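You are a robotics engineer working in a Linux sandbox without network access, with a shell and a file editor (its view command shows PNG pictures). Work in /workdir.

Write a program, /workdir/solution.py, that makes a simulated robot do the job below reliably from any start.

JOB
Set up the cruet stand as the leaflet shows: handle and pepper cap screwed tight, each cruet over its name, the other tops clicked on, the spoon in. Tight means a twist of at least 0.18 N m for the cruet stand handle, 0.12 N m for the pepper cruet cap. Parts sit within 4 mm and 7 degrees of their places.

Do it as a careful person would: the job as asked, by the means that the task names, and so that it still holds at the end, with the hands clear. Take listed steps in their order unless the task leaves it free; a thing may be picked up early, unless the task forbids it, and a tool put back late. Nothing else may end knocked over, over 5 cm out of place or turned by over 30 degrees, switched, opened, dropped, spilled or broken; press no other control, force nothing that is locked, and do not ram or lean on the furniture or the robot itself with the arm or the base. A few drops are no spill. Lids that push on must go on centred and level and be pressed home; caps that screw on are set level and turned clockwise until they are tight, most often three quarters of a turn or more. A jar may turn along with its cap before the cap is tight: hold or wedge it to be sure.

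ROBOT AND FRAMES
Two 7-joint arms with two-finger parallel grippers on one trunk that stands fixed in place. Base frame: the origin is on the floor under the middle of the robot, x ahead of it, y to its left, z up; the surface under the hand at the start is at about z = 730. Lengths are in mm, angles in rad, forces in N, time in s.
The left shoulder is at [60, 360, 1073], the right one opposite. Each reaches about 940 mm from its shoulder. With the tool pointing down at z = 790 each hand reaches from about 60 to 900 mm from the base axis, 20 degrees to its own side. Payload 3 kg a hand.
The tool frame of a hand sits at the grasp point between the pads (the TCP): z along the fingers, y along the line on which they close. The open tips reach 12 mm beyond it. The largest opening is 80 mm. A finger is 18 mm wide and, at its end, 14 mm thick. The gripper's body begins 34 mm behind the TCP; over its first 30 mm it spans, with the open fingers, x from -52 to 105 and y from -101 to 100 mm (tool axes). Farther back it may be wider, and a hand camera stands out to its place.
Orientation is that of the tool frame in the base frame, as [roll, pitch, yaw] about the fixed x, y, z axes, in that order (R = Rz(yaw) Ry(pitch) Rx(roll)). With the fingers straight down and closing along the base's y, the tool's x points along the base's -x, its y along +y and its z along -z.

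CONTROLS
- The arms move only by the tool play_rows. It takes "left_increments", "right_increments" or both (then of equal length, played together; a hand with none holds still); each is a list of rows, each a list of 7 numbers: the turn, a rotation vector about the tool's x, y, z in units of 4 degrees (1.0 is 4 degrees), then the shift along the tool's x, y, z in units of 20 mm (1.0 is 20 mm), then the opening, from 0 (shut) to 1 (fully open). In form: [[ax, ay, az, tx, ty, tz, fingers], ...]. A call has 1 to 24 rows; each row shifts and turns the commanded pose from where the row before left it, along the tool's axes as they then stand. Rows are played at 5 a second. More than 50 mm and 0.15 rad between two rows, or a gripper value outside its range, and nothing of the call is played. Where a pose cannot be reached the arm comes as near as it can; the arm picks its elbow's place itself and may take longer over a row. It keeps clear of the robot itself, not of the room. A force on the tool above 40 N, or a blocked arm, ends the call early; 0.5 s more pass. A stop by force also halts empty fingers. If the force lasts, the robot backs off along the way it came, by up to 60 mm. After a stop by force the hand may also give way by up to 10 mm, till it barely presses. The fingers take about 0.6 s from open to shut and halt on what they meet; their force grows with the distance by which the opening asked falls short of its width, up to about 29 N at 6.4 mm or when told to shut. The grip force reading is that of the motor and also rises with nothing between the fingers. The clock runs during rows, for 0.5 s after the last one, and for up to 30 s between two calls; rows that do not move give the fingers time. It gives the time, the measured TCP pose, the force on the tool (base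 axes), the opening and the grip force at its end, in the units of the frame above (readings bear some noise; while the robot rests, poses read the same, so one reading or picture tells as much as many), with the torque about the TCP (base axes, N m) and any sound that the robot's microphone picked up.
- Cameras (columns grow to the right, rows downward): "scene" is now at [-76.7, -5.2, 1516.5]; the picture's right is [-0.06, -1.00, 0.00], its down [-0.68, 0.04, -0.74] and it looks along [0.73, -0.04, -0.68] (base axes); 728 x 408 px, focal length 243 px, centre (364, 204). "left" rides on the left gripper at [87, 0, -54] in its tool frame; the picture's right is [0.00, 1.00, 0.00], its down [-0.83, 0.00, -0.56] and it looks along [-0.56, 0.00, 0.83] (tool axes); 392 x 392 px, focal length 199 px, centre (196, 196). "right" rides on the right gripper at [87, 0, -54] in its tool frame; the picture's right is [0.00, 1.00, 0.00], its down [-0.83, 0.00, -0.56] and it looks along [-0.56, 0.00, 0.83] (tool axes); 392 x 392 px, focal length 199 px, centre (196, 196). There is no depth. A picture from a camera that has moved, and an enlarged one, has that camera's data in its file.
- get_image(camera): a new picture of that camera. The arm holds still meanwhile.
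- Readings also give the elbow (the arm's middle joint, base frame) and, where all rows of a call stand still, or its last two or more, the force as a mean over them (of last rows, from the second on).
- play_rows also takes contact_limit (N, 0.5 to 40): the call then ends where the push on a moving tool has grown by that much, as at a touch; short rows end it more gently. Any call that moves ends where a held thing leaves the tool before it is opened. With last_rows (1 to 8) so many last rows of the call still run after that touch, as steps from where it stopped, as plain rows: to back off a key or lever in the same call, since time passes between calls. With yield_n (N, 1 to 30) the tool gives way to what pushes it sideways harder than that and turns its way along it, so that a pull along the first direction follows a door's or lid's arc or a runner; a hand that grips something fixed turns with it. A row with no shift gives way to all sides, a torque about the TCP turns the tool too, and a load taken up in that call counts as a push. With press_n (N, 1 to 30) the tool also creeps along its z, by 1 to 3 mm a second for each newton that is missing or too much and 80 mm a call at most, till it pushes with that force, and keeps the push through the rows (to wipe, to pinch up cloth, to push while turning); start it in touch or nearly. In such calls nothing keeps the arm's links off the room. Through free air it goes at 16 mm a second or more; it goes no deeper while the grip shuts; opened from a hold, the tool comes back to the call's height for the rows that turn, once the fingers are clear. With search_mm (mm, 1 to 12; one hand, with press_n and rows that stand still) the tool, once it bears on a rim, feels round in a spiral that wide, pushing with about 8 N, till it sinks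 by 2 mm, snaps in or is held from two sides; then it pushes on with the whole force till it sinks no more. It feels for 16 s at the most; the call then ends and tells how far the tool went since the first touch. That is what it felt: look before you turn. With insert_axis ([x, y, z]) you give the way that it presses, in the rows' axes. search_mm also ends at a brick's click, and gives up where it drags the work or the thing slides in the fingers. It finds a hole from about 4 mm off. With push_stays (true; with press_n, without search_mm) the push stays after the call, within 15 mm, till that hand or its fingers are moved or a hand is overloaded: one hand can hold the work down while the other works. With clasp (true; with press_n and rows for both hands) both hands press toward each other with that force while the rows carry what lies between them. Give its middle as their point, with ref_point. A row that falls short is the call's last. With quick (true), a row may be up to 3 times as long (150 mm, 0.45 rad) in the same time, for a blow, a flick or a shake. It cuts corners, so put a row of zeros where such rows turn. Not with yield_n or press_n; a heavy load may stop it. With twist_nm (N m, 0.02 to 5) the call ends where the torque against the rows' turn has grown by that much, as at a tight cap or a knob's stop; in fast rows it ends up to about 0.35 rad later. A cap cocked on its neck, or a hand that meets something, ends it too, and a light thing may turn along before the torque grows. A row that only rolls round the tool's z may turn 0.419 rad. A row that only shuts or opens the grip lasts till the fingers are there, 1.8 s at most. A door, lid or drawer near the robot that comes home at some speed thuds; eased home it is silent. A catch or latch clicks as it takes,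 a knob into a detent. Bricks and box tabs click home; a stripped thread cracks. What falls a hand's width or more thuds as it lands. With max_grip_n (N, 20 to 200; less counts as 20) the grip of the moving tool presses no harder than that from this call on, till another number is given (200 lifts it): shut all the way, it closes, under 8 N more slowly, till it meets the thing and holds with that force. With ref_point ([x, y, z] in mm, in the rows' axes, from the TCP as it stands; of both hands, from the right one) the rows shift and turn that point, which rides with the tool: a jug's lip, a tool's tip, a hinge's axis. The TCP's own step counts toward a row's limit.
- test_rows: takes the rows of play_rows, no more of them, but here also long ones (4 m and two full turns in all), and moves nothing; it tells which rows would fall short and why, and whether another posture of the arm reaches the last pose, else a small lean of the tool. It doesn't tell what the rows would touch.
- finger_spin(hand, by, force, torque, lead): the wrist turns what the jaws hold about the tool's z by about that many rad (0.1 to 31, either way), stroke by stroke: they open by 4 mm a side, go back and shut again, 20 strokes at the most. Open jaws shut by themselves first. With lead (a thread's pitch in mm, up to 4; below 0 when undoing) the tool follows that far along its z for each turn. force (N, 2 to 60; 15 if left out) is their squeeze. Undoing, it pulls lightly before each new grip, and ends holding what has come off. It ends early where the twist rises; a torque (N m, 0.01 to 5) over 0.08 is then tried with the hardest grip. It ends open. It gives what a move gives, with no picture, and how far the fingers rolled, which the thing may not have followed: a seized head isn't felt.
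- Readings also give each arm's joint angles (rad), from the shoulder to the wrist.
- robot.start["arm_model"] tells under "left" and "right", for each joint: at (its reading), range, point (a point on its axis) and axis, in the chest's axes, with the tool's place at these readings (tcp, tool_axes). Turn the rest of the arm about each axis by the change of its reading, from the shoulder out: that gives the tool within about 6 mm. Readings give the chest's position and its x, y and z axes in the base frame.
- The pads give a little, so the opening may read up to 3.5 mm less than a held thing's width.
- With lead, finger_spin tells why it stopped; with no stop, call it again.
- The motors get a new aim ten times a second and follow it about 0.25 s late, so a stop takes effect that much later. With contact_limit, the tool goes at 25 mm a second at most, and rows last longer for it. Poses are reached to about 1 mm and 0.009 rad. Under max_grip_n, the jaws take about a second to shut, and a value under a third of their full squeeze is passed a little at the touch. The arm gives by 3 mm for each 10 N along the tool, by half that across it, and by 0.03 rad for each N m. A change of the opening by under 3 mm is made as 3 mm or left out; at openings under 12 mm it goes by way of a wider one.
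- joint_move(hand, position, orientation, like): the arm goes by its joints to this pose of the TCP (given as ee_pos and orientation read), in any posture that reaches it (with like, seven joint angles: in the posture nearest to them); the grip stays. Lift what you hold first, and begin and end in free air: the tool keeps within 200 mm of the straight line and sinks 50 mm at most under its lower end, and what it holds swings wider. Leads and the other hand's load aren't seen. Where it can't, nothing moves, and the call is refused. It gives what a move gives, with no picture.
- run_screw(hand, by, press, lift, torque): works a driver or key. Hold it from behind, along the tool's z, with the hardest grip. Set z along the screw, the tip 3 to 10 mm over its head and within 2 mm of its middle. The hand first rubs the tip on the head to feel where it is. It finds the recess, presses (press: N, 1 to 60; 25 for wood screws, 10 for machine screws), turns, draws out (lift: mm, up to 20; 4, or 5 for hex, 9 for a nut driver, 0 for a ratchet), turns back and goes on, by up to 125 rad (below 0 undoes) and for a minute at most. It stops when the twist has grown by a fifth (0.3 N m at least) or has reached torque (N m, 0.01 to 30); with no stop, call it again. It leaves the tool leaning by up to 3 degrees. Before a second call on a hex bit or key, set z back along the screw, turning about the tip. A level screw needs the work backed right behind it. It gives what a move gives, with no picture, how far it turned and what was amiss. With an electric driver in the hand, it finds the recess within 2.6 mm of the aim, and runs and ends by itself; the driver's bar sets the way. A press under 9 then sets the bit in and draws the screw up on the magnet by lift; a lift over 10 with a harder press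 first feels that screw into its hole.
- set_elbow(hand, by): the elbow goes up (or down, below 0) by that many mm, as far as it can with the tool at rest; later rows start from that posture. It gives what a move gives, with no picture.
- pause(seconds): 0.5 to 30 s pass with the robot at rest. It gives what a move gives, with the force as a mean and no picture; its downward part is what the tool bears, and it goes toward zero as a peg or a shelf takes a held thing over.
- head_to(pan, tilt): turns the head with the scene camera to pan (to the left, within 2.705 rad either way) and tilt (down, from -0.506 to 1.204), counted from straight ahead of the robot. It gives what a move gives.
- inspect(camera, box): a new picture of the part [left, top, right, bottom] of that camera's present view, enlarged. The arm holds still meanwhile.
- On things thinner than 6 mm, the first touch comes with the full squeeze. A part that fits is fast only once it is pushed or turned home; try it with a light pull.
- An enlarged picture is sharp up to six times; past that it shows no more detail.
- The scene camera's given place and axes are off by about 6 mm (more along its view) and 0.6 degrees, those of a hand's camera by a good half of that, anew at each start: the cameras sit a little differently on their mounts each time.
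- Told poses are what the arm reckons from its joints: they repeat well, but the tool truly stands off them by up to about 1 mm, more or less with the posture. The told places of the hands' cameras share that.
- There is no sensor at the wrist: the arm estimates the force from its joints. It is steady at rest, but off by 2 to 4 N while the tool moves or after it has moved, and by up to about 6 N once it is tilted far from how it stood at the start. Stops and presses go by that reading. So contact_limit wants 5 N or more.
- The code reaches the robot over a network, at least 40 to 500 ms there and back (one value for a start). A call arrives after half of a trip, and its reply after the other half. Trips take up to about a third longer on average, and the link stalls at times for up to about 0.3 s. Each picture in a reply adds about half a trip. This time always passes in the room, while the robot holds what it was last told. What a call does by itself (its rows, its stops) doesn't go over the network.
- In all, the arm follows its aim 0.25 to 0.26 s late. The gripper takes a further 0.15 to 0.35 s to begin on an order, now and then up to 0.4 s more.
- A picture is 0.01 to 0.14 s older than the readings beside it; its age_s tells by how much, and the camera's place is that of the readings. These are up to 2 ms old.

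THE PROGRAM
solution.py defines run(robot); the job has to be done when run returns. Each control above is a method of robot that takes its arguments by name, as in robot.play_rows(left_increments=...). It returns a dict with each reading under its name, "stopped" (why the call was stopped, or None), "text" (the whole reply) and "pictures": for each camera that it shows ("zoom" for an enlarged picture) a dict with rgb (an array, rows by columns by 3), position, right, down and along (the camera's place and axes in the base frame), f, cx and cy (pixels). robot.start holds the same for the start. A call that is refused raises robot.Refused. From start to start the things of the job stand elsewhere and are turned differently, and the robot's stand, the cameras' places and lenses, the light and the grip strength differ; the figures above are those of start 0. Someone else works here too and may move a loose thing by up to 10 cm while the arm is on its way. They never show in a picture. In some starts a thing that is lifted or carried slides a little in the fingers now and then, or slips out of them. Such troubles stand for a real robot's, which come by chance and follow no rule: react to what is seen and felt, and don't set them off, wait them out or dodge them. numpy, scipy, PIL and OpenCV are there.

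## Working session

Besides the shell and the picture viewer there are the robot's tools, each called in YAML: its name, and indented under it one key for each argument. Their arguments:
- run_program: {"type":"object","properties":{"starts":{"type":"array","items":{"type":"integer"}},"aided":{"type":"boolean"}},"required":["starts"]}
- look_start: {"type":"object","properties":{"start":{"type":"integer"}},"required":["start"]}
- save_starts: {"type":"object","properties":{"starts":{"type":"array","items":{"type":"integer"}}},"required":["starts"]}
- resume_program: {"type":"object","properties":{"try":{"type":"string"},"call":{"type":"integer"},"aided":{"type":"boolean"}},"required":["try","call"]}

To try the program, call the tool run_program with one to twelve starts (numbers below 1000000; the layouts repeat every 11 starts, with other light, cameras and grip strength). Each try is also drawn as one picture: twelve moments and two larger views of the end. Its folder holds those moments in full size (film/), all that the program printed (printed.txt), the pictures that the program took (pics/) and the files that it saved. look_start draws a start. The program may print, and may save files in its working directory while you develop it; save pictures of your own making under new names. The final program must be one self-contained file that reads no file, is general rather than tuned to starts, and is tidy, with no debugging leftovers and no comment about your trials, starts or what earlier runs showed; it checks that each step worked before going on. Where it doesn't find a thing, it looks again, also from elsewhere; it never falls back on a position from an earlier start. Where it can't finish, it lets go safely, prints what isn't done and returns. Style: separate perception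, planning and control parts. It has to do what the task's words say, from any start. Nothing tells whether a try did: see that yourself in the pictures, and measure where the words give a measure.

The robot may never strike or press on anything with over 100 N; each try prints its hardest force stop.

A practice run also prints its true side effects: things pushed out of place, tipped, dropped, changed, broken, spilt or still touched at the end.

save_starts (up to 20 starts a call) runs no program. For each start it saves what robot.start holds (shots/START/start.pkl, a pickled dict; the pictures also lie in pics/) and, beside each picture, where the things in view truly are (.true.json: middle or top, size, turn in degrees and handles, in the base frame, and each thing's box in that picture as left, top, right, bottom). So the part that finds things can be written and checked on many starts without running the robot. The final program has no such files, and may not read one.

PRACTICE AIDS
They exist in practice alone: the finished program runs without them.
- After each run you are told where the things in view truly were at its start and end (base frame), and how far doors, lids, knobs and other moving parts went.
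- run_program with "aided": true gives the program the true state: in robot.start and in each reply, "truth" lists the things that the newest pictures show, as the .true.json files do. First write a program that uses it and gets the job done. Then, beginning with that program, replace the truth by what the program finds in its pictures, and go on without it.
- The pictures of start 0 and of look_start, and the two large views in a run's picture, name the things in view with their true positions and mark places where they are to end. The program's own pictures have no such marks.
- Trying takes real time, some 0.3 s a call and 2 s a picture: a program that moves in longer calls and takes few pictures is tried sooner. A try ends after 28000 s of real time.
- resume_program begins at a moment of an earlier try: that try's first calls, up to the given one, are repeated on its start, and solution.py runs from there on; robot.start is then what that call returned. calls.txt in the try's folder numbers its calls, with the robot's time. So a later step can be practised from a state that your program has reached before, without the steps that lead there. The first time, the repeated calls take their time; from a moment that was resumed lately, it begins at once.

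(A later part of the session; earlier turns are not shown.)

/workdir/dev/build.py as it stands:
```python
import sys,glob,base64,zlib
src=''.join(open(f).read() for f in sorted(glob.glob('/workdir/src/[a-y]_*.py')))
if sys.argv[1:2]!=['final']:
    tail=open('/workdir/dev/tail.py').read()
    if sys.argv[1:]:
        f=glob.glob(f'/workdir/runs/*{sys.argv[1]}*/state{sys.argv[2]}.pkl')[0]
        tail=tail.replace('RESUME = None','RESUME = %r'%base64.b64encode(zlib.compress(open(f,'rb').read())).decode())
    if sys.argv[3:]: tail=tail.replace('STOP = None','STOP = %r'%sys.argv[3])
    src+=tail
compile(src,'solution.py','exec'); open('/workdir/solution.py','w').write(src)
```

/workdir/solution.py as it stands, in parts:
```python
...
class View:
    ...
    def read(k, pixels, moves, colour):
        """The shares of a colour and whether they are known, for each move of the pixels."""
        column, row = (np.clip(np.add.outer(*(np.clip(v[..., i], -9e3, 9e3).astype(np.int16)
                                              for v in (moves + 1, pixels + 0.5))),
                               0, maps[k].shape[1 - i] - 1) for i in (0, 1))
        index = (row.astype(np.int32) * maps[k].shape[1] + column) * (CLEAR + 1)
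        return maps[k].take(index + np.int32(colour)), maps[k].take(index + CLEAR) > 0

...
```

```bash
cd /workdir && cat dev/l.sh && grep -n "torque_after\|watch_stand\|turn_home\|tare\|track\|MISHAP" runs/056_start159/log.txt | cut -c1-200 | tail -70
```

```text
#!/bin/bash
# l.sh rundir-pattern from-pattern lines [width]
f=$(ls -d /workdir/runs/*$1* | tail -1)/log.txt
sed -n "/${2:-.}/,\$p" $f | grep -vE '^    look' | grep -vE '^    [0-9]+ play_ [lr] [0-9]+  \[.*\]  *$' | sed 's/ q \[[^]]*\]//; s/ Mz [-0-9.]*//; s/{.contact_limit.: \([0-9]*\)}/c\1/; s/row [0-9]* (\(left\|right\) hand): //' | grep -vE "${5:- joint }" | head -${3:-40} | cut -c1-${4:-170}
5:   track base True 1 views s0.25/0.51 seen 1743/1622 err [1.3 0.7 0.7] t0/0 y1/-89@0
6:   watch_stand 1.0 err [ 1.3  0.7 -0.7] t0/0 y126/132@0
60:   torque_after -0.14 other -0.02
62:   torque_after 0.06 other -0.02
64:   torque_after -0.01 other 0.00
66:   torque_after 0.03 other -0.02
68:   torque_after -0.02 other -0.01
70:   torque_after -0.04 other -0.02
71:   tare -0.02
74:   track base True 1 views s0.26/0.51 seen 1738/1653 err [0.8 1.6 0.7] t0/0 y-0/-90@0
75:   watch_stand -0.1 err [0.8 1.6 2.2] t0/0 y110/112@0
77:   torque_after 0.09 other 0.00
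79:   track base True 1 views s0.51/0.51 seen 1650/1666 err [0.7 1.7 0.5] t0/0 y-0/-90@0
80:   watch_stand -0.1 err [0.7 1.7 2. ] t0/0 y108/109@0
82:   torque_after 0.18 other -0.01
84:   track base True 1 views s0.50/0.50 seen 1687/1680 err [0.3 1.5 0.6] t0/0 y-0/-90@0
85:   watch_stand -0.2 err [0.3 1.5 2.1] t0/0 y105/107@0
87:   torque_after 0.38 other -0.01
89:   track base True 1 views s0.50/0.50 seen 1694/1690 err [0.7 1.4 0.6] t0/0 y-0/-90@0
90:   watch_stand -0.3 err [0.7 1.4 2.2] t0/0 y102/104@0
92:   torque_after 0.17 other 0.00
94:   track base True 1 views s0.50/0.51 seen 1686/1693 err [0.5 1.3 0.6] t0/0 y-0/-90@0
95:   watch_stand -0.4 err [0.5 1.3 2.1] t0/0 y99/102@0
97:   torque_after 0.43 other -0.01
99:   track base True 1 views s0.50/0.51 seen 1681/1669 err [0.7 1.1 0.6] t0/0 y-1/-91@0
100:   watch_stand -0.9 err [0.7 1.1 2.2] t0/0 y96/100@0
102:   torque_after 0.50 other -0.01
104:   track base True 1 views s0.50/0.50 seen 1671/1685 err [0.6 0.9 0.7] t0/0 y-1/-91@0
105:   watch_stand -1.1 err [0.6 0.9 2.3] t0/0 y93/98@0
107:   torque_after 0.57 other -0.01
109:   track base True 1 views s0.50/0.50 seen 1672/1669 err [0.9 1.1 0.7] t0/0 y-2/-92@0
110:   watch_stand -2.0 err [0.9 1.1 2.3] t0/0 y90/95@0
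112:   torque_after 0.40 other -0.01
114:   track base True 1 views s0.50/0.50 seen 1683/1688 err [0.6 1.  0.7] t0/0 y-2/-92@0
115:   watch_stand -2.4 err [0.6 1.  2.2] t0/0 y87/93@0
117:   torque_after 0.38 other -0.01
119:   track base True 1 views s0.50/0.50 seen 1665/1666 err [0.6 0.9 0.6] t0/0 y-4/-93@0
120:   watch_stand -3.5 err [0.6 0.9 2.1] t0/0 y84/91@0
122:   torque_after 0.21 other 0.01
124:   track base True 1 views s0.50/0.50 seen 1667/1664 err [0.8 1.3 0.5] t0/0 y-6/-95@0
125:   watch_stand -5.7 err [0.8 1.3 2.1] t0/0 y79/87@0
129:   track base True 1 views s0.26/0.50 seen 1698/1679 err [0.4 1.1 0.6] t0/0 y-6/-95@0
130:   watch_stand -6.1 err [0.4 1.1 2.2] t0/0 y85/87@0
133:   turn_home 0.35 True
136:   track base True 1 views s0.25/0.51 seen 1674/1687 err [1.5 0.9 0.6] t0/0 y-1/-90@0
137:   watch_stand -0.7 err [1.5 0.9 2.1] t0/0 y91/92@0
```

```bash
cd /workdir && python dev/build.py final && cp solution.py /tmp/final_v4.py && rm -rf /tmp/src_v4 && cp -r src /tmp/src_v4 && awk 'length>105' solution.py | head; python - <<'EOF'
import re,collections
s=open('/workdir/solution.py').read()
words=collections.Counter(re.findall(r'[A-Za-z_][A-Za-z_0-9]*',s))
defs=re.findall(r'^\s*(?:def|class) (\w+)',s,re.M)+re.findall(r'\b([A-Z][A-Z_]+)\b',s)
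print(sorted({d for d in defs if words[d]<2}))
EOF
python -m pyflakes solution.py 2>/dev/null | head; head -40 solution.py; wc -l solution.py
```

```text
['BORDER_REPLICATE', 'INTER_LINEAR', '__call__']
"""Sets up a cruet stand with two arms and their hand cameras.

The program has five parts: geometry and the shapes of the things, perception
(outlines of those shapes fitted to pictures), planning (grasps, put-down spots
and ways that keep clear of everything), control (the robot's calls) and the job
itself.  Lengths are in mm, angles in degrees unless a name says otherwise, and
poses are 4 x 4 matrices in the base frame.
"""
from collections import Counter, namedtuple
from contextlib import suppress
from copy import copy
from functools import partial
from itertools import compress, islice, product, takewhile
from warnings import catch_warnings

import cv2
import numpy as np
from scipy.spatial.transform import Rotation

# =============================================================================
# Geometry
# =============================================================================

X, Y, UP = np.eye(3)


def unit(v):
    v = np.asarray(v, float)
    return v / (np.linalg.norm(v, axis=-1, keepdims=True) + 1e-12)


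def dot(a, b):
    return (a * b).sum(-1)


def pose_of(rotation=np.eye(3), position=(0, 0, 0)):
    rotation, position = np.asarray(rotation), np.asarray(position)
    pose = np.zeros(np.broadcast_shapes(rotation.shape[:-2], position.shape[:-1]) + (4, 4))
    pose[..., :3, :3], pose[..., :3, 3], pose[..., 3, 3] = rotation, position, 1
    return pose
2558 solution.py
```

run_program:
  starts: [160,161,162,163,164,165]

```text
start 160: the program ran to its end; ended at 1878 s after 1003 calls; force stops 0; side effects: none; picture: runs/057_start160/film.png
truly, at the start (base frame, mm): cruet stand base middle [745.0, 40.0, 782.0], turned -90.0 degrees; cruet ring frame middle [863.0, -224.0, 752.0], turned 160.0 degrees; oil cruet middle [796.0, 218.0, 784.0], turned -117.0 degrees; vinegar cruet middle [647.0, 344.0, 784.0], turned 23.0 degrees; pepper cruet middle [821.0, 473.0, 748.0], turned -3.0 degrees; mustard cruet middle [882.0, 240.0, 774.0], turned 25.0 degrees; mustard spoon middle [747.0, -134.0, 756.0], turned 143.0 degrees; cruet stand handle middle [761.0, -128.0, 749.0], turned 92.0 degrees; oil stopper middle [637.0, 178.0, 752.0], turned 84.0 degrees; vinegar stopper middle [715.0, 162.0, 752.0], turned 29.0 degrees; pepper cruet cap middle [715.0, -221.0, 755.0], turned 51.0 degrees; mustard cruet lid middle [624.0, -150.0, 750.0], turned -78.0 degrees; green baize board middle [745.0, 40.0, 758.0], turned -90.0 degrees
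truly, at the end (base frame, mm): cruet stand base middle [744.0, 38.0, 782.0], turned -90.0 degrees; cruet ring frame middle [744.0, 38.0, 797.0], turned 180.0 degrees; oil cruet middle [773.0, 66.0, 798.0], turned -134.0 degrees; vinegar cruet middle [715.0, 9.0, 798.0], turned -14.0 degrees; pepper cruet middle [771.0, 10.0, 791.0], turned 32.0 degrees; mustard cruet middle [715.0, 65.0, 788.0], turned 5.0 degrees; mustard spoon middle [715.0, 65.0, 822.0], turned 132.0 degrees; cruet stand handle middle [744.0, 38.0, 866.0], turned 89.0 degrees; oil stopper middle [773.0, 66.0, 847.0], turned 86.0 degrees; vinegar stopper middle [715.0, 9.0, 850.0], turned -124.0 degrees; pepper cruet cap middle [771.0, 10.0, 829.0], turned -33.0 degrees; mustard cruet lid middle [715.0, 65.0, 822.0], turned -62.0 degrees
The handle is tight, with 0.39 N m.
The cap is tight, with 0.74 N m.

start 161: the program ran to its end; ended at 1964 s after 1082 calls; force stops 0; side effects: none; picture: runs/057_start161/film.png
truly, at the start (base frame, mm): cruet stand base middle [745.0, 40.0, 782.0], turned -90.0 degrees; cruet ring frame middle [871.0, -182.0, 752.0], turned -95.0 degrees; oil cruet middle [872.0, 253.0, 784.0], turned 96.0 degrees; vinegar cruet middle [746.0, 315.0, 784.0], turned -170.0 degrees; pepper cruet middle [795.0, 234.0, 777.0], turned 60.0 degrees; mustard cruet middle [890.0, 96.0, 774.0], turned -70.0 degrees; mustard spoon middle [632.0, -273.0, 751.0], turned -107.0 degrees; cruet stand handle middle [614.0, -200.0, 749.0], turned -92.0 degrees; oil stopper middle [629.0, -2.0, 752.0], turned -21.0 degrees; vinegar stopper middle [714.0, 192.0, 752.0], turned -1.0 degrees; pepper cruet cap middle [720.0, -305.0, 755.0], turned 131.0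 degrees; mustard cruet lid middle [686.0, -226.0, 750.0], turned -138.0 degrees; green baize board middle [745.0, 40.0, 758.0], turned -90.0 degrees
truly, at the end (base frame, mm): cruet stand base middle [746.0, 39.0, 782.0], turned -90.0 degrees; cruet ring frame middle [746.0, 39.0, 797.0], turned -90.0 degrees; oil cruet middle [774.0, 67.0, 798.0], turned 45.0 degrees; vinegar cruet middle [719.0, 11.0, 798.0], turned 165.0 degrees; pepper cruet middle [774.0, 10.0, 791.0], turned 59.0 degrees; mustard cruet middle [718.0, 66.0, 788.0], turned -37.0 degrees; mustard spoon middle [719.0, 66.0, 822.0], turned 69.0 degrees; cruet stand handle middle [746.0, 39.0, 866.0], turned 75.0 degrees; oil stopper middle [774.0, 67.0, 847.0], turned 68.0 degrees; vinegar stopper middle [719.0, 11.0, 850.0], turned -137.0 degrees; pepper cruet cap middle [774.0, 10.0, 829.0], turned 61.0 degrees; mustard cruet lid middle [718.0, 66.0, 822.0], turned -101.0 degrees
The handle is tight, with 0.45 N m.
The cap is tight, with 0.35 N m.

start 162: the program ran to its end; ended at 2168 s after 1150 calls; force stops 0; side effects: none; picture: runs/057_start162/film.png
truly, at the start (base frame, mm): cruet stand base middle [745.0, 40.0, 782.0], turned -90.0 degrees; cruet ring frame middle [785.0, -186.0, 752.0], turned 174.0 degrees; oil cruet middle [798.0, 400.0, 784.0], turned 116.0 degrees; vinegar cruet middle [543.0, 227.0, 747.0], turned -95.0 degrees; pepper cruet middle [884.0, 44.0, 777.0], turned 126.0 degrees; mustard cruet middle [880.0, 380.0, 774.0], turned 82.0 degrees; mustard spoon middle [674.0, -162.0, 751.0], turned -155.0 degrees; cruet stand handle middle [617.0, -270.0, 749.0], turned 150.0 degrees; oil stopper middle [731.0, 363.0, 752.0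], turned -85.0 degrees; vinegar stopper middle [716.0, 197.0, 752.0], turned 9.0 degrees; pepper cruet cap middle [738.0, -315.0, 755.0], turned -105.0 degrees; mustard cruet lid middle [626.0, -128.0, 750.0], turned 78.0 degrees; green baize board middle [745.0, 40.0, 758.0], turned -90.0 degrees
truly, at the end (base frame, mm): cruet stand base middle [744.0, 40.0, 782.0], turned -91.0 degrees; cruet ring frame middle [744.0, 40.0, 797.0], turned 178.0 degrees; oil cruet middle [774.0, 68.0, 798.0], turned 97.0 degrees; vinegar cruet middle [715.0, 13.0, 798.0], turned 152.0 degrees; pepper cruet middle [771.0, 12.0, 791.0], turned 180.0 degrees; mustard cruet middle [717.0, 69.0, 788.0], turned 52.0 degrees; mustard spoon middle [717.0, 69.0, 822.0], turned 60.0 degrees; cruet stand handle middle [744.0, 40.0, 866.0], turned 79.0 degrees; oil stopper middle [774.0, 68.0, 847.0], turned 96.0 degrees; vinegar stopper middle [715.0, 13.0, 850.0], turned -174.0 degrees; pepper cruet cap middle [771.0, 12.0, 829.0], turned 163.0 degrees; mustard cruet lid middle [717.0, 69.0, 822.0], turned 77.0 degrees
The handle is tight, with 0.54 N m.
The cap is tight, with 0.48 N m.

start 163: the program ran to its end; ended at 2300 s after 1306 calls; force stops 0; side effects: none; picture: runs/057_start163/film.png
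truly, at the start (base frame, mm): cruet stand base middle [746.0, -86.0, 782.0], turned -89.0 degrees; cruet ring frame middle [855.0, -362.0, 752.0], turned -162.0 degrees; oil cruet middle [793.0, 221.0, 784.0], turned 104.0 degrees; vinegar cruet middle [537.0, -10.0, 749.0], turned 90.0 degrees; pepper cruet middle [885.0, 81.0, 777.0], turned -5.0 degrees; mustard cruet middle [887.0, 242.0, 774.0], turned -154.0 degrees; mustard spoon middle [635.0, -260.0, 751.0], turned -76.0 degrees; cruet stand handle middle [640.0, -408.0, 749.0], turned 173.0 degrees; oil stopper middle [622.0, 164.0, 752.0], turned -102.0 degrees; vinegar stopper middle [752.0, 30.0, 752.0], turned 2.0 degrees; pepper cruet cap middle [739.0, -318.0, 755.0], turned -18.0 degrees; mustard cruet lid middle [687.0, -237.0, 751.0], turned -89.0 degrees; green baize board middle [746.0, -86.0, 758.0], turned -89.0 degrees
truly, at the end (base frame, mm): cruet stand base middle [747.0, -87.0, 782.0], turned -90.0 degrees; cruet ring frame middle [747.0, -87.0, 797.0], turned 180.0 degrees; oil cruet middle [775.0, -58.0, 798.0], turned 102.0 degrees; vinegar cruet middle [717.0, -115.0, 798.0], turned 15.0 degrees; pepper cruet middle [774.0, -115.0, 791.0], turned -169.0 degrees; mustard cruet middle [718.0, -57.0, 788.0], turned 175.0 degrees; mustard spoon middle [718.0, -57.0, 822.0], turned 98.0 degrees; cruet stand handle middle [747.0, -87.0, 866.0], turned 84.0 degrees; oil stopper middle [775.0, -58.0, 847.0], turned 82.0 degrees; vinegar stopper middle [717.0, -115.0, 850.0], turned -172.0 degrees; pepper cruet cap middle [774.0, -115.0, 829.0], turned 55.0 degrees; mustard cruet lid middle [718.0, -57.0, 822.0], turned 135.0 degrees
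The handle is tight, with 0.25 N m.
While trying to set the cap on: the left grip is 30 mm wide instead of 38.
The cap is tight, with 0.65 N m.
While trying to mount the mustard lid: the right hand fell short: out of reach.
While trying to mount the mustard lid: the mustard lid lies otherwise than it seemed.

start 164: the program ran to its end; ended at 2331 s after 1067 calls; force stops 0; side effects: none; picture: runs/057_start164/film.png
truly, at the start (base frame, mm): cruet stand base middle [745.0, -10.0, 782.0], turned -90.0 degrees; cruet ring frame middle [795.0, -358.0, 752.0], turned 3.0 degrees; oil cruet middle [882.0, 257.0, 784.0], turned -143.0 degrees; vinegar cruet middle [627.0, 133.0, 784.0], turned -146.0 degrees; pepper cruet middle [894.0, -39.0, 777.0], turned 168.0 degrees; mustard cruet middle [768.0, 277.0, 774.0], turned -52.0 degrees; mustard spoon middle [619.0, -333.0, 751.0], turned -126.0 degrees; cruet stand handle middle [826.0, -185.0, 749.0], turned 2.0 degrees; oil stopper middle [616.0, 254.0, 752.0], turned 86.0 degrees; vinegar stopper middle [763.0, 102.0, 752.0], turned -95.0 degrees; pepper cruet cap middle [624.0, -214.0, 755.0], turned 54.0 degrees; mustard cruet lid middle [907.0, -186.0, 744.0], turned -121.0 degrees; green baize board middle [745.0, -10.0, 758.0], turned -90.0 degrees
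truly, at the end (base frame, mm): cruet stand base middle [746.0, -10.0, 782.0], turned -90.0 degrees; cruet ring frame middle [747.0, -10.0, 797.0], turned -1.0 degrees; oil cruet middle [775.0, 19.0, 798.0], turned 178.0 degrees; vinegar cruet middle [718.0, -39.0, 798.0], turned -179.0 degrees; pepper cruet middle [775.0, -38.0, 791.0], turned 177.0 degrees; mustard cruet middle [718.0, 18.0, 788.0], turned -67.0 degrees; mustard spoon middle [718.0, 18.0, 822.0], turned 66.0 degrees; cruet stand handle middle [746.0, -10.0, 866.0], turned 81.0 degrees; oil stopper middle [775.0, 19.0, 847.0], turned 98.0 degrees; vinegar stopper middle [718.0, -39.0, 850.0], turned 173.0 degrees; pepper cruet cap middle [775.0, -38.0, 829.0], turned -45.0 degrees; mustard cruet lid middle [718.0, 18.0, 822.0], turned 177.0 degrees
While trying to mount the frame: the frame is no longer where it was.
The handle is tight, with 0.42 N m.
The cap is tight, with 0.30 N m.

start 165: the program ran to its end; ended at 2003 s after 1090 calls; force stops 0; side effects: none; picture: runs/057_start165/film.png
truly, at the start (base frame, mm): cruet stand base middle [741.0, -47.0, 782.0], turned -91.0 degrees; cruet ring frame middle [839.0, -381.0, 752.0], turned 88.0 degrees; oil cruet middle [793.0, 218.0, 784.0], turned -1.0 degrees; vinegar cruet middle [622.0, 205.0, 784.0], turned -77.0 degrees; pepper cruet middle [873.0, 84.0, 777.0], turned 131.0 degrees; mustard cruet middle [870.0, -26.0, 774.0], turned 7.0 degrees; mustard spoon middle [851.0, -253.0, 751.0], turned -92.0 degrees; cruet stand handle middle [665.0, -277.0, 749.0], turned 36.0 degrees; oil stopper middle [705.0, 306.0, 752.0], turned 164.0 degrees; vinegar stopper middle [765.0, 67.0, 752.0], turned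 -2.0 degrees; pepper cruet cap middle [753.0, -216.0, 755.0], turned 173.0 degrees; mustard cruet lid middle [603.0, -395.0, 750.0], turned -141.0 degrees; green baize board middle [741.0, -47.0, 758.0], turned -91.0 degrees
truly, at the end (base frame, mm): cruet stand base middle [742.0, -47.0, 782.0], turned -93.0 degrees; cruet ring frame middle [742.0, -47.0, 797.0], turned 86.0 degrees; oil cruet middle [772.0, -20.0, 798.0], turned 19.0 degrees; vinegar cruet middle [711.0, -74.0, 798.0], turned -81.0 degrees; pepper cruet middle [768.0, -76.0, 791.0], turned -93.0 degrees; mustard cruet middle [715.0, -16.0, 788.0], turned 25.0 degrees; mustard spoon middle [715.0, -17.0, 822.0], turned 63.0 degrees; cruet stand handle middle [742.0, -47.0, 866.0], turned 91.0 degrees; oil stopper middle [772.0, -20.0, 847.0], turned 76.0 degrees; vinegar stopper middle [711.0, -74.0, 850.0], turned -130.0 degrees; pepper cruet cap middle [768.0, -76.0, 829.0], turned 151.0 degrees; mustard cruet lid middle [715.0, -16.0, 822.0], turned -136.0 degrees
The handle is tight, with 0.52 N m.
The cap is tight, with 0.48 N m.
While trying to mount the pepper cruet: the right hand lost what it held.
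```

```bash
cd /workdir && cmp solution.py /tmp/final_v4.py && echo same && ls runs/057_start160 && head -5 runs/057_start160/calls.txt && grep -il "crack" runs/057_*/*.txt; cat runs/057_start160/printed.txt
```

```text
same
calls.txt
film
film.png
pics
printed.txt
solution.py
1 1.4 s play_rows
2 6.4 s joint_move
3 7.6 s pause
4 8.8 s pause
5 9.2 s inspect
The handle is tight, with 0.39 N m.
The cap is tight, with 0.74 N m.
```

View /workdir/runs/057_start165/film.png

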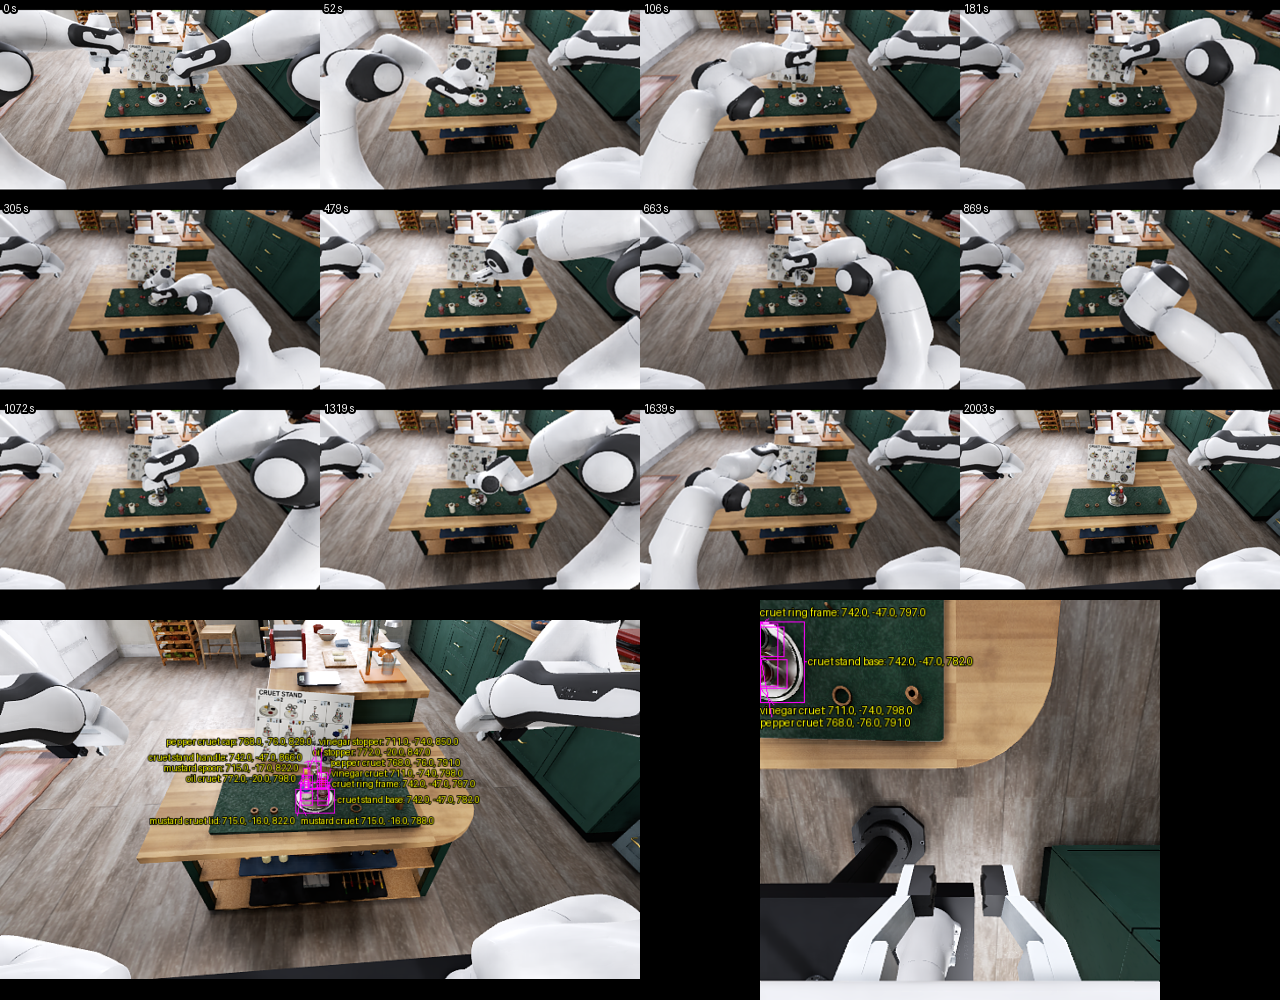

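run_program:
  starts: [166,167,168,169,170,171]

```text
start 166: the program ran to its end; ended at 1872 s after 1019 calls; force stops 0; side effects: none; picture: runs/058_start166/film.png
truly, at the start (base frame, mm): cruet stand base middle [758.0, 14.0, 782.0], turned -87.0 degrees; cruet ring frame middle [876.0, -281.0, 752.0], turned -63.0 degrees; oil cruet middle [683.0, 438.0, 747.0], turned 9.0 degrees; vinegar cruet middle [754.0, 251.0, 784.0], turned 121.0 degrees; pepper cruet middle [878.0, -8.0, 777.0], turned -109.0 degrees; mustard cruet middle [886.0, 91.0, 774.0], turned 139.0 degrees; mustard spoon middle [766.0, -240.0, 751.0], turned -153.0 degrees; cruet stand handle middle [805.0, -170.0, 749.0], turned -13.0 degrees; oil stopper middle [630.0, 352.0, 752.0], turned 63.0 degrees; vinegar stopper middle [700.0, 136.0, 752.0], turned 90.0 degrees; pepper cruet cap middle [660.0, -314.0, 755.0], turned 96.0 degrees; mustard cruet lid middle [638.0, -153.0, 750.0], turned 84.0 degrees; green baize board middle [758.0, 14.0, 758.0], turned -87.0 degrees
truly, at the end (base frame, mm): cruet stand base middle [758.0, 15.0, 782.0], turned -88.0 degrees; cruet ring frame middle [758.0, 15.0, 797.0], turned -88.0 degrees; oil cruet middle [784.0, 45.0, 798.0], turned 113.0 degrees; vinegar cruet middle [730.0, -15.0, 798.0], turned 108.0 degrees; pepper cruet middle [786.0, -12.0, 791.0], turned -168.0 degrees; mustard cruet middle [729.0, 41.0, 788.0], turned 143.0 degrees; mustard spoon middle [729.0, 41.0, 822.0], turned 70.0 degrees; cruet stand handle middle [758.0, 15.0, 866.0], turned 99.0 degrees; oil stopper middle [784.0, 45.0, 847.0], turned 87.0 degrees; vinegar stopper middle [730.0, -15.0, 850.0], turned 178.0 degrees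; pepper cruet cap middle [786.0, -12.0, 829.0], turned -95.0 degrees; mustard cruet lid middle [729.0, 41.0, 822.0], turned 103.0 degrees
The handle is tight, with 0.46 N m.
The cap is tight, with 0.52 N m.

start 167: the program ran to its end; ended at 2045 s after 1214 calls; force stops 0; side effects: none; picture: runs/058_start167/film.png
truly, at the start (base frame, mm): cruet stand base middle [725.0, 91.0, 782.0], turned -90.0 degrees; cruet ring frame middle [783.0, -241.0, 752.0], turned -143.0 degrees; oil cruet middle [844.0, 43.0, 784.0], turned 103.0 degrees; vinegar cruet middle [735.0, 331.0, 784.0], turned 99.0 degrees; pepper cruet middle [783.0, 421.0, 777.0], turned -152.0 degrees; mustard cruet middle [916.0, 256.0, 755.0], turned 85.0 degrees; mustard spoon middle [625.0, -69.0, 751.0], turned 53.0 degrees; cruet stand handle middle [677.0, -177.0, 749.0], turned 95.0 degrees; oil stopper middle [610.0, 251.0, 752.0], turned 103.0 degrees; vinegar stopper middle [767.0, 191.0, 752.0], turned 171.0 degrees; pepper cruet cap middle [698.0, -96.0, 755.0], turned -156.0 degrees; mustard cruet lid middle [882.0, -68.0, 746.0], turned -102.0 degrees; green baize board middle [725.0, 91.0, 758.0], turned -90.0 degrees
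truly, at the end (base frame, mm): cruet stand base middle [726.0, 91.0, 782.0], turned -90.0 degrees; cruet ring frame middle [726.0, 91.0, 797.0], turned -90.0 degrees; oil cruet middle [754.0, 121.0, 798.0], turned 47.0 degrees; vinegar cruet middle [697.0, 62.0, 798.0], turned 69.0 degrees; pepper cruet middle [755.0, 62.0, 791.0], turned -127.0 degrees; mustard cruet middle [697.0, 119.0, 788.0], turned 57.0 degrees; mustard spoon middle [697.0, 119.0, 822.0], turned 101.0 degrees; cruet stand handle middle [726.0, 91.0, 866.0], turned 85.0 degrees; oil stopper middle [754.0, 121.0, 847.0], turned 83.0 degrees; vinegar stopper middle [697.0, 62.0, 850.0], turned -142.0 degrees; pepper cruet cap middle [755.0, 62.0, 829.0], turned 99.0 degrees; mustard cruet lid middle [697.0, 119.0, 822.0], turned -142.0 degrees
The handle is tight, with 0.33 N m.
The cap is tight, with 0.40 N m.

start 168: the program ran to its end; ended at 2064 s after 1070 calls; force stops 0; side effects: none; picture: runs/058_start168/film.png
truly, at the start (base frame, mm): cruet stand base middle [745.0, 40.0, 782.0], turned -90.0 degrees; cruet ring frame middle [838.0, -301.0, 752.0], turned -107.0 degrees; oil cruet middle [763.0, 271.0, 784.0], turned 169.0 degrees; vinegar cruet middle [659.0, 330.0, 784.0], turned -105.0 degrees; pepper cruet middle [850.0, 394.0, 777.0], turned -144.0 degrees; mustard cruet middle [789.0, 341.0, 774.0], turned -179.0 degrees; mustard spoon middle [779.0, -145.0, 751.0], turned -63.0 degrees; cruet stand handle middle [901.0, -158.0, 745.0], turned 133.0 degrees; oil stopper middle [636.0, 104.0, 752.0], turned -135.0 degrees; vinegar stopper middle [701.0, 165.0, 752.0], turned -25.0 degrees; pepper cruet cap middle [719.0, -201.0, 755.0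], turned 6.0 degrees; mustard cruet lid middle [718.0, -296.0, 750.0], turned 123.0 degrees; green baize board middle [745.0, 40.0, 758.0], turned -90.0 degrees
truly, at the end (base frame, mm): cruet stand base middle [745.0, 39.0, 782.0], turned -90.0 degrees; cruet ring frame middle [746.0, 39.0, 797.0], turned -90.0 degrees; oil cruet middle [774.0, 68.0, 798.0], turned 129.0 degrees; vinegar cruet middle [717.0, 10.0, 798.0], turned -165.0 degrees; pepper cruet middle [774.0, 11.0, 791.0], turned -101.0 degrees; mustard cruet middle [718.0, 67.0, 788.0], turned 155.0 degrees; mustard spoon middle [717.0, 66.0, 822.0], turned 65.0 degrees; cruet stand handle middle [745.0, 39.0, 866.0], turned 83.0 degrees; oil stopper middle [774.0, 68.0, 847.0], turned 64.0 degrees; vinegar stopper middle [717.0, 10.0, 850.0], turned -176.0 degrees; pepper cruet cap middle [774.0, 11.0, 829.0], turned -78.0 degrees; mustard cruet lid middle [718.0, 67.0, 822.0], turned -41.0 degrees
The handle is tight, with 0.35 N m.
The cap is tight, with 0.55 N m.

start 169: the program ran to its end; ended at 1945 s after 1130 calls; force stops 0; side effects: none; picture: runs/058_start169/film.png
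truly, at the start (base frame, mm): cruet stand base middle [745.0, 40.0, 782.0], turned -90.0 degrees; cruet ring frame middle [816.0, -262.0, 752.0], turned 103.0 degrees; oil cruet middle [953.0, 232.0, 754.0], turned 96.0 degrees; vinegar cruet middle [682.0, 349.0, 784.0], turned 145.0 degrees; pepper cruet middle [780.0, 463.0, 749.0], turned -180.0 degrees; mustard cruet middle [797.0, 233.0, 774.0], turned 47.0 degrees; mustard spoon middle [621.0, -177.0, 751.0], turned 74.0 degrees; cruet stand handle middle [870.0, -158.0, 749.0], turned 50.0 degrees; oil stopper middle [622.0, 340.0, 752.0], turned 64.0 degrees; vinegar stopper middle [789.0, 175.0, 752.0], turned 51.0 degrees; pepper cruet cap middle [702.0, -302.0, 755.0], turned 164.0 degrees; mustard cruet lid middle [756.0, -146.0, 750.0], turned 144.0 degrees; green baize board middle [745.0, 40.0, 758.0], turned -90.0 degrees
truly, at the end (base frame, mm): cruet stand base middle [744.0, 38.0, 782.0], turned -90.0 degrees; cruet ring frame middle [745.0, 37.0, 797.0], turned 179.0 degrees; oil cruet middle [773.0, 65.0, 798.0], turned 42.0 degrees; vinegar cruet middle [714.0, 10.0, 798.0], turned 105.0 degrees; pepper cruet middle [772.0, 9.0, 791.0], turned -136.0 degrees; mustard cruet middle [718.0, 67.0, 788.0], turned 28.0 degrees; mustard spoon middle [717.0, 67.0, 822.0], turned 96.0 degrees; cruet stand handle middle [744.0, 38.0, 866.0], turned 81.0 degrees; oil stopper middle [773.0, 65.0, 847.0], turned 63.0 degrees; vinegar stopper middle [714.0, 10.0, 850.0], turned -126.0 degrees; pepper cruet cap middle [772.0, 9.0, 829.0], turned 92.0 degrees; mustard cruet lid middle [718.0, 67.0, 822.0], turned 71.0 degrees
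While trying to mount the handle: the right hand lost what it held.
The handle is tight, with 0.47 N m.
The cap is tight, with 0.54 N m.

start 170: the program ran to its end; ended at 1972 s after 1153 calls; force stops 0; side effects: none; picture: runs/058_start170/film.png
truly, at the start (base frame, mm): cruet stand base middle [736.0, 112.0, 782.0], turned -89.0 degrees; cruet ring frame middle [851.0, -201.0, 752.0], turned 49.0 degrees; oil cruet middle [849.0, 112.0, 784.0], turned -95.0 degrees; vinegar cruet middle [664.0, 443.0, 784.0], turned 152.0 degrees; pepper cruet middle [875.0, 393.0, 777.0], turned -122.0 degrees; mustard cruet middle [852.0, 240.0, 774.0], turned -42.0 degrees; mustard spoon middle [726.0, -219.0, 751.0], turned -131.0 degrees; cruet stand handle middle [643.0, -57.0, 749.0], turned 7.0 degrees; oil stopper middle [613.0, 178.0, 752.0], turned -160.0 degrees; vinegar stopper middle [738.0, 219.0, 752.0], turned 2.0 degrees; pepper cruet cap middle [632.0, -174.0, 755.0], turned 50.0 degrees; mustard cruet lid middle [774.0, -34.0, 750.0], turned 54.0 degrees; green baize board middle [736.0, 112.0, 758.0], turned -89.0 degrees
truly, at the end (base frame, mm): cruet stand base middle [736.0, 109.0, 782.0], turned -90.0 degrees; cruet ring frame middle [735.0, 109.0, 797.0], turned 89.0 degrees; oil cruet middle [764.0, 138.0, 798.0], turned -165.0 degrees; vinegar cruet middle [706.0, 80.0, 798.0], turned 112.0 degrees; pepper cruet middle [762.0, 81.0, 791.0], turned -81.0 degrees; mustard cruet middle [707.0, 139.0, 788.0], turned -42.0 degrees; mustard spoon middle [707.0, 139.0, 822.0], turned 22.0 degrees; cruet stand handle middle [736.0, 109.0, 866.0], turned 95.0 degrees; oil stopper middle [764.0, 138.0, 847.0],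 turned 93.0 degrees; vinegar stopper middle [706.0, 80.0, 850.0], turned -113.0 degrees; pepper cruet cap middle [762.0, 81.0, 829.0], turned -35.0 degrees; mustard cruet lid middle [707.0, 139.0, 822.0], turned -67.0 degrees
The handle is tight, with 0.38 N m.
The cap is tight, with 0.43 N m.

start 171: the program ran to its end; ended at 1961 s after 1034 calls; force stops 0; side effects: none; picture: runs/058_start171/film.png
truly, at the start (base frame, mm): cruet stand base middle [745.0, 40.0, 782.0], turned -90.0 degrees; cruet ring frame middle [863.0, -224.0, 752.0], turned 160.0 degrees; oil cruet middle [796.0, 218.0, 784.0], turned -117.0 degrees; vinegar cruet middle [647.0, 344.0, 784.0], turned 23.0 degrees; pepper cruet middle [821.0, 473.0, 748.0], turned -3.0 degrees; mustard cruet middle [882.0, 240.0, 774.0], turned 25.0 degrees; mustard spoon middle [747.0, -134.0, 756.0], turned 143.0 degrees; cruet stand handle middle [761.0, -128.0, 749.0], turned 92.0 degrees; oil stopper middle [637.0, 178.0, 752.0], turned 84.0 degrees; vinegar stopper middle [715.0, 162.0, 752.0], turned 29.0 degrees; pepper cruet cap middle [715.0, -221.0, 755.0], turned 51.0 degrees; mustard cruet lid middle [624.0, -150.0, 750.0], turned -78.0 degrees; green baize board middle [745.0, 40.0, 758.0], turned -90.0 degrees
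truly, at the end (base frame, mm): cruet stand base middle [746.0, 40.0, 782.0], turned -92.0 degrees; cruet ring frame middle [745.0, 40.0, 797.0], turned 178.0 degrees; oil cruet middle [774.0, 69.0, 798.0], turned -122.0 degrees; vinegar cruet middle [716.0, 11.0, 798.0], turned -5.0 degrees; pepper cruet middle [773.0, 11.0, 791.0], turned 14.0 degrees; mustard cruet middle [718.0, 70.0, 788.0], turned -3.0 degrees; mustard spoon middle [718.0, 69.0, 822.0], turned 28.0 degrees; cruet stand handle middle [746.0, 40.0, 866.0], turned 82.0 degrees; oil stopper middle [774.0, 69.0, 847.0], turned 87.0 degrees; vinegar stopper middle [716.0, 11.0, 850.0], turned -131.0 degrees; pepper cruet cap middle [773.0, 11.0, 829.0], turned -37.0 degrees; mustard cruet lid middle [718.0, 70.0, 822.0], turned -58.0 degrees
The handle is tight, with 0.35 N m.
The cap is tight, with 0.64 N m.
```

```bash
cd /workdir && python - <<'EOF'
import re
for d in ('057_start165','058_start166','058_start170'):
    L=[l.split() for l in open(f'runs/{d}/calls.txt')]
    s=''.join({'play_rows':'r','pause':'p','inspect':'i','joint_move':'j','test_rows':'t','finger_spin':'s'}.get(l[3],'?') for l in L)
    for m in re.finditer(r'(rppi){3,}',s):
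        print(d,m.start()+1,m.end(),(m.end()-m.start())//4,s[m.end():m.end()+16])
EOF
cat > solution.py <<'EOF'
def run(robot):
    for t in robot.start.get("truth", []):
        if t["name"] in ("cruet stand base", "cruet stand handle"):
            print(t["name"], t["yaw"])
    print({k: v for k, v in robot.start.items() if k.endswith(("moment", "gripper_width", "ft_force"))})
EOF
```

```text
057_start165 363 402 10 rrpirrrpirjptrpi
058_start166 366 397 8 rrpirrrpirjptrpi
058_start170 368 403 9 rrpirrrpitrpitrp
```

resume_program:
  try: "058_start166"
  call: 397
  aided: true

```text
start 166: the program ran to its end; ended at 693 s after 0 calls; force stops 0; side effects: cr handle is still touched; picture: runs/059_start166/film.png
truly, at the start (base frame, mm): cruet stand base middle [758.0, 14.0, 782.0], turned -87.0 degrees; cruet ring frame middle [876.0, -281.0, 752.0], turned -63.0 degrees; oil cruet middle [683.0, 438.0, 747.0], turned 9.0 degrees; vinegar cruet middle [754.0, 251.0, 784.0], turned 121.0 degrees; pepper cruet middle [878.0, -8.0, 777.0], turned -109.0 degrees; mustard cruet middle [886.0, 91.0, 774.0], turned 139.0 degrees; mustard spoon middle [766.0, -240.0, 751.0], turned -153.0 degrees; cruet stand handle middle [805.0, -170.0, 749.0], turned -13.0 degrees; oil stopper middle [630.0, 352.0, 752.0], turned 63.0 degrees; vinegar stopper middle [700.0, 136.0, 752.0], turned 90.0 degrees; pepper cruet cap middle [660.0, -314.0, 755.0], turned 96.0 degrees; mustard cruet lid middle [638.0, -153.0, 750.0], turned 84.0 degrees; green baize board middle [758.0, 14.0, 758.0], turned -87.0 degrees
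truly, at the end (base frame, mm): cruet stand base middle [758.0, 15.0, 782.0], turned -92.0 degrees; cruet ring frame middle [758.0, 14.0, 797.0], turned -92.0 degrees; oil cruet middle [683.0, 438.0, 747.0], turned 9.0 degrees; vinegar cruet middle [754.0, 251.0, 784.0], turned 121.0 degrees; pepper cruet middle [669.0, -229.0, 777.0], turned -155.0 degrees; mustard cruet middle [887.0, 91.0, 774.0], turned 139.0 degrees; mustard spoon middle [766.0, -239.0, 751.0], turned -153.0 degrees; cruet stand handle middle [758.0, 15.0, 866.0], turned 96.0 degrees; oil stopper middle [630.0, 352.0, 752.0], turned 63.0 degrees; vinegar stopper middle [700.0, 137.0, 752.0], turned 85.0 degrees; pepper cruet cap middle [660.0, -314.0, 755.0], turned 96.0 degrees; mustard cruet lid middle [638.0, -153.0, 750.0], turned 84.0 degrees; green baize board middle [758.0, 14.0, 758.0], turned -87.0 degrees; cruet stand leaflet middle [1088.0, 33.0, 863.0], turned -94.0 degrees
cruet stand base -92.0
cruet stand handle 96.0
{'left_ft_force': [-1.3, 0.8, 9.6], 'left_moment': [0.03, 0.06, 0.37], 'left_gripper_width': 8.0, 'right_ft_force': [-0.2, 2.4, -1.0], 'right_moment': [-0.29, -0.11, 0.23], 'right_gripper_width': 20.1}
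```

resume_program:
  try: "058_start166"
  call: 406
  aided: true

```text
start 166: the program ran to its end; ended at 712 s after 0 calls; force stops 0; side effects: none; picture: runs/060_start166/film.png
truly, at the start (base frame, mm): cruet stand base middle [758.0, 14.0, 782.0], turned -87.0 degrees; cruet ring frame middle [876.0, -281.0, 752.0], turned -63.0 degrees; oil cruet middle [683.0, 438.0, 747.0], turned 9.0 degrees; vinegar cruet middle [754.0, 251.0, 784.0], turned 121.0 degrees; pepper cruet middle [878.0, -8.0, 777.0], turned -109.0 degrees; mustard cruet middle [886.0, 91.0, 774.0], turned 139.0 degrees; mustard spoon middle [766.0, -240.0, 751.0], turned -153.0 degrees; cruet stand handle middle [805.0, -170.0, 749.0], turned -13.0 degrees; oil stopper middle [630.0, 352.0, 752.0], turned 63.0 degrees; vinegar stopper middle [700.0, 136.0, 752.0], turned 90.0 degrees; pepper cruet cap middle [660.0, -314.0, 755.0], turned 96.0 degrees; mustard cruet lid middle [638.0, -153.0, 750.0], turned 84.0 degrees; green baize board middle [758.0, 14.0, 758.0], turned -87.0 degrees
truly, at the end (base frame, mm): cruet stand base middle [758.0, 15.0, 782.0], turned -88.0 degrees; cruet ring frame middle [757.0, 15.0, 797.0], turned -88.0 degrees; oil cruet middle [683.0, 438.0, 747.0], turned 9.0 degrees; pepper cruet middle [669.0, -229.0, 777.0], turned -155.0 degrees; mustard cruet middle [887.0, 91.0, 774.0], turned 139.0 degrees; mustard spoon middle [766.0, -239.0, 751.0], turned -153.0 degrees; cruet stand handle middle [758.0, 15.0, 866.0], turned 99.0 degrees; vinegar stopper middle [700.0, 137.0, 752.0], turned 85.0 degrees; pepper cruet cap middle [660.0, -314.0, 755.0], turned 96.0 degrees; mustard cruet lid middle [638.0, -153.0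, 750.0], turned 84.0 degrees; green baize board middle [758.0, 14.0, 758.0], turned -87.0 degrees; cruet stand leaflet middle [1088.0, 33.0, 863.0], turned -94.0 degrees
cruet stand base -88.0
cruet stand handle 99.0
{'left_ft_force': [1.7, -0.1, 1.1], 'left_moment': [-0.08, 0.25, 0.06], 'left_gripper_width': 61.6, 'right_ft_force': [0.2, 2.3, -1.0], 'right_moment': [-0.29, -0.06, 0.24], 'right_gripper_width': 20.1}
```

```bash
cd /workdir && cat solution.py | head -8 && ls -la /tmp/final_v4.py runs/058_start171/solution.py && cmp /tmp/final_v4.py runs/058_start171/solution.py && echo identical
```

```text
def run(robot):
    for t in robot.start.get("truth", []):
        if t["name"] in ("cruet stand base", "cruet stand handle"):
            print(t["name"], t["yaw"])
    print({k: v for k, v in robot.start.items() if k.endswith(("moment", "gripper_width", "ft_force"))})
-rw-r--r-- 1 agent agent 127841 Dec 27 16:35 /tmp/final_v4.py
-rw-r--r-- 1 agent agent 127841 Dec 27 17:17 runs/058_start171/solution.py
identical
```

resume_program:
  try: "057_start165"
  call: 402
  aided: true

```text
start 165: the program ran to its end; ended at 681 s after 0 calls; force stops 0; side effects: cr handle is still touched; picture: runs/061_start165/film.png
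truly, at the start (base frame, mm): cruet stand base middle [741.0, -47.0, 782.0], turned -91.0 degrees; cruet ring frame middle [839.0, -381.0, 752.0], turned 88.0 degrees; oil cruet middle [793.0, 218.0, 784.0], turned -1.0 degrees; vinegar cruet middle [622.0, 205.0, 784.0], turned -77.0 degrees; pepper cruet middle [873.0, 84.0, 777.0], turned 131.0 degrees; mustard cruet middle [870.0, -26.0, 774.0], turned 7.0 degrees; mustard spoon middle [851.0, -253.0, 751.0], turned -92.0 degrees; cruet stand handle middle [665.0, -277.0, 749.0], turned 36.0 degrees; oil stopper middle [705.0, 306.0, 752.0], turned 164.0 degrees; vinegar stopper middle [765.0, 67.0, 752.0], turned -2.0 degrees; pepper cruet cap middle [753.0, -216.0, 755.0], turned 173.0 degrees; mustard cruet lid middle [603.0, -395.0, 750.0], turned -141.0 degrees; green baize board middle [741.0, -47.0, 758.0], turned -91.0 degrees
truly, at the end (base frame, mm): cruet stand base middle [742.0, -45.0, 782.0], turned -98.0 degrees; cruet ring frame middle [742.0, -45.0, 797.0], turned 82.0 degrees; oil cruet middle [793.0, 218.0, 784.0], turned -1.0 degrees; vinegar cruet middle [623.0, 206.0, 784.0], turned -77.0 degrees; pepper cruet middle [873.0, 84.0, 777.0], turned 131.0 degrees; mustard cruet middle [634.0, 133.0, 774.0], turned 44.0 degrees; mustard spoon middle [851.0, -253.0, 751.0], turned -92.0 degrees; cruet stand handle middle [742.0, -45.0, 866.0], turned 86.0 degrees; oil stopper middle [705.0, 306.0, 752.0], turned 164.0 degrees; vinegar stopper middle [765.0, 68.0, 752.0], turned -2.0 degrees; pepper cruet cap middle [753.0, -215.0, 755.0], turned 173.0 degrees; mustard cruet lid middle [603.0, -395.0, 750.0], turned -141.0 degrees; green baize board middle [741.0, -47.0, 758.0], turned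 -91.0 degrees; cruet stand leaflet middle [1077.0, -16.0, 863.0], turned -105.0 degrees
cruet stand base -98.0
cruet stand handle 86.0
{'left_ft_force': [-1.7, 2.4, 1.0], 'left_moment': [-0.37, -0.07, -0.09], 'left_gripper_width': 80.0, 'right_ft_force': [-2.2, 0.7, 10.8], 'right_moment': [-0.14, 0.15, 0.31], 'right_gripper_width': 7.8}
```

resume_program:
  try: "058_start170"
  call: 403
  aided: true

```text
start 170: the program ran to its end; ended at 650 s after 0 calls; force stops 0; side effects: cr handle is still touched; picture: runs/062_start170/film.png
truly, at the start (base frame, mm): cruet stand base middle [736.0, 112.0, 782.0], turned -89.0 degrees; cruet ring frame middle [851.0, -201.0, 752.0], turned 49.0 degrees; oil cruet middle [849.0, 112.0, 784.0], turned -95.0 degrees; vinegar cruet middle [664.0, 443.0, 784.0], turned 152.0 degrees; pepper cruet middle [875.0, 393.0, 777.0], turned -122.0 degrees; mustard cruet middle [852.0, 240.0, 774.0], turned -42.0 degrees; mustard spoon middle [726.0, -219.0, 751.0], turned -131.0 degrees; cruet stand handle middle [643.0, -57.0, 749.0], turned 7.0 degrees; oil stopper middle [613.0, 178.0, 752.0], turned -160.0 degrees; vinegar stopper middle [738.0, 219.0, 752.0], turned 2.0 degrees; pepper cruet cap middle [632.0, -174.0, 755.0], turned 50.0 degrees; mustard cruet lid middle [774.0, -34.0, 750.0], turned 54.0 degrees; green baize board middle [736.0, 112.0, 758.0], turned -89.0 degrees
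truly, at the end (base frame, mm): cruet stand base middle [737.0, 109.0, 782.0], turned -95.0 degrees; cruet ring frame middle [736.0, 109.0, 797.0], turned 85.0 degrees; oil cruet middle [849.0, 112.0, 784.0], turned -95.0 degrees; vinegar cruet middle [664.0, 443.0, 784.0], turned 152.0 degrees; pepper cruet middle [875.0, 393.0, 777.0], turned -122.0 degrees; mustard cruet middle [853.0, 239.0, 774.0], turned -42.0 degrees; mustard spoon middle [726.0, -219.0, 751.0], turned -131.0 degrees; cruet stand handle middle [737.0, 109.0, 866.0], turned 91.0 degrees; oil stopper middle [741.0, -119.0, 752.0], turned 39.0 degrees; vinegar stopper middle [738.0, 219.0, 752.0], turned 2.0 degrees; pepper cruet cap middle [632.0, -174.0, 755.0], turned 50.0 degrees; mustard cruet lid middle [774.0, -35.0, 750.0], turned 54.0 degrees; green baize board middle [736.0, 111.0, 758.0], turned -89.0 degrees; cruet stand leaflet middle [1080.0, 165.0, 863.0], turned -95.0 degrees
cruet stand base -95.0
cruet stand handle 91.0
{'left_ft_force': [-5.9, 3.0, 9.2], 'left_moment': [-0.39, -0.46, 0.3], 'left_gripper_width': 7.7, 'right_ft_force': [1.7, 2.1, 3.0], 'right_moment': [-0.31, 0.46, 0.01], 'right_gripper_width': 30.7}
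```

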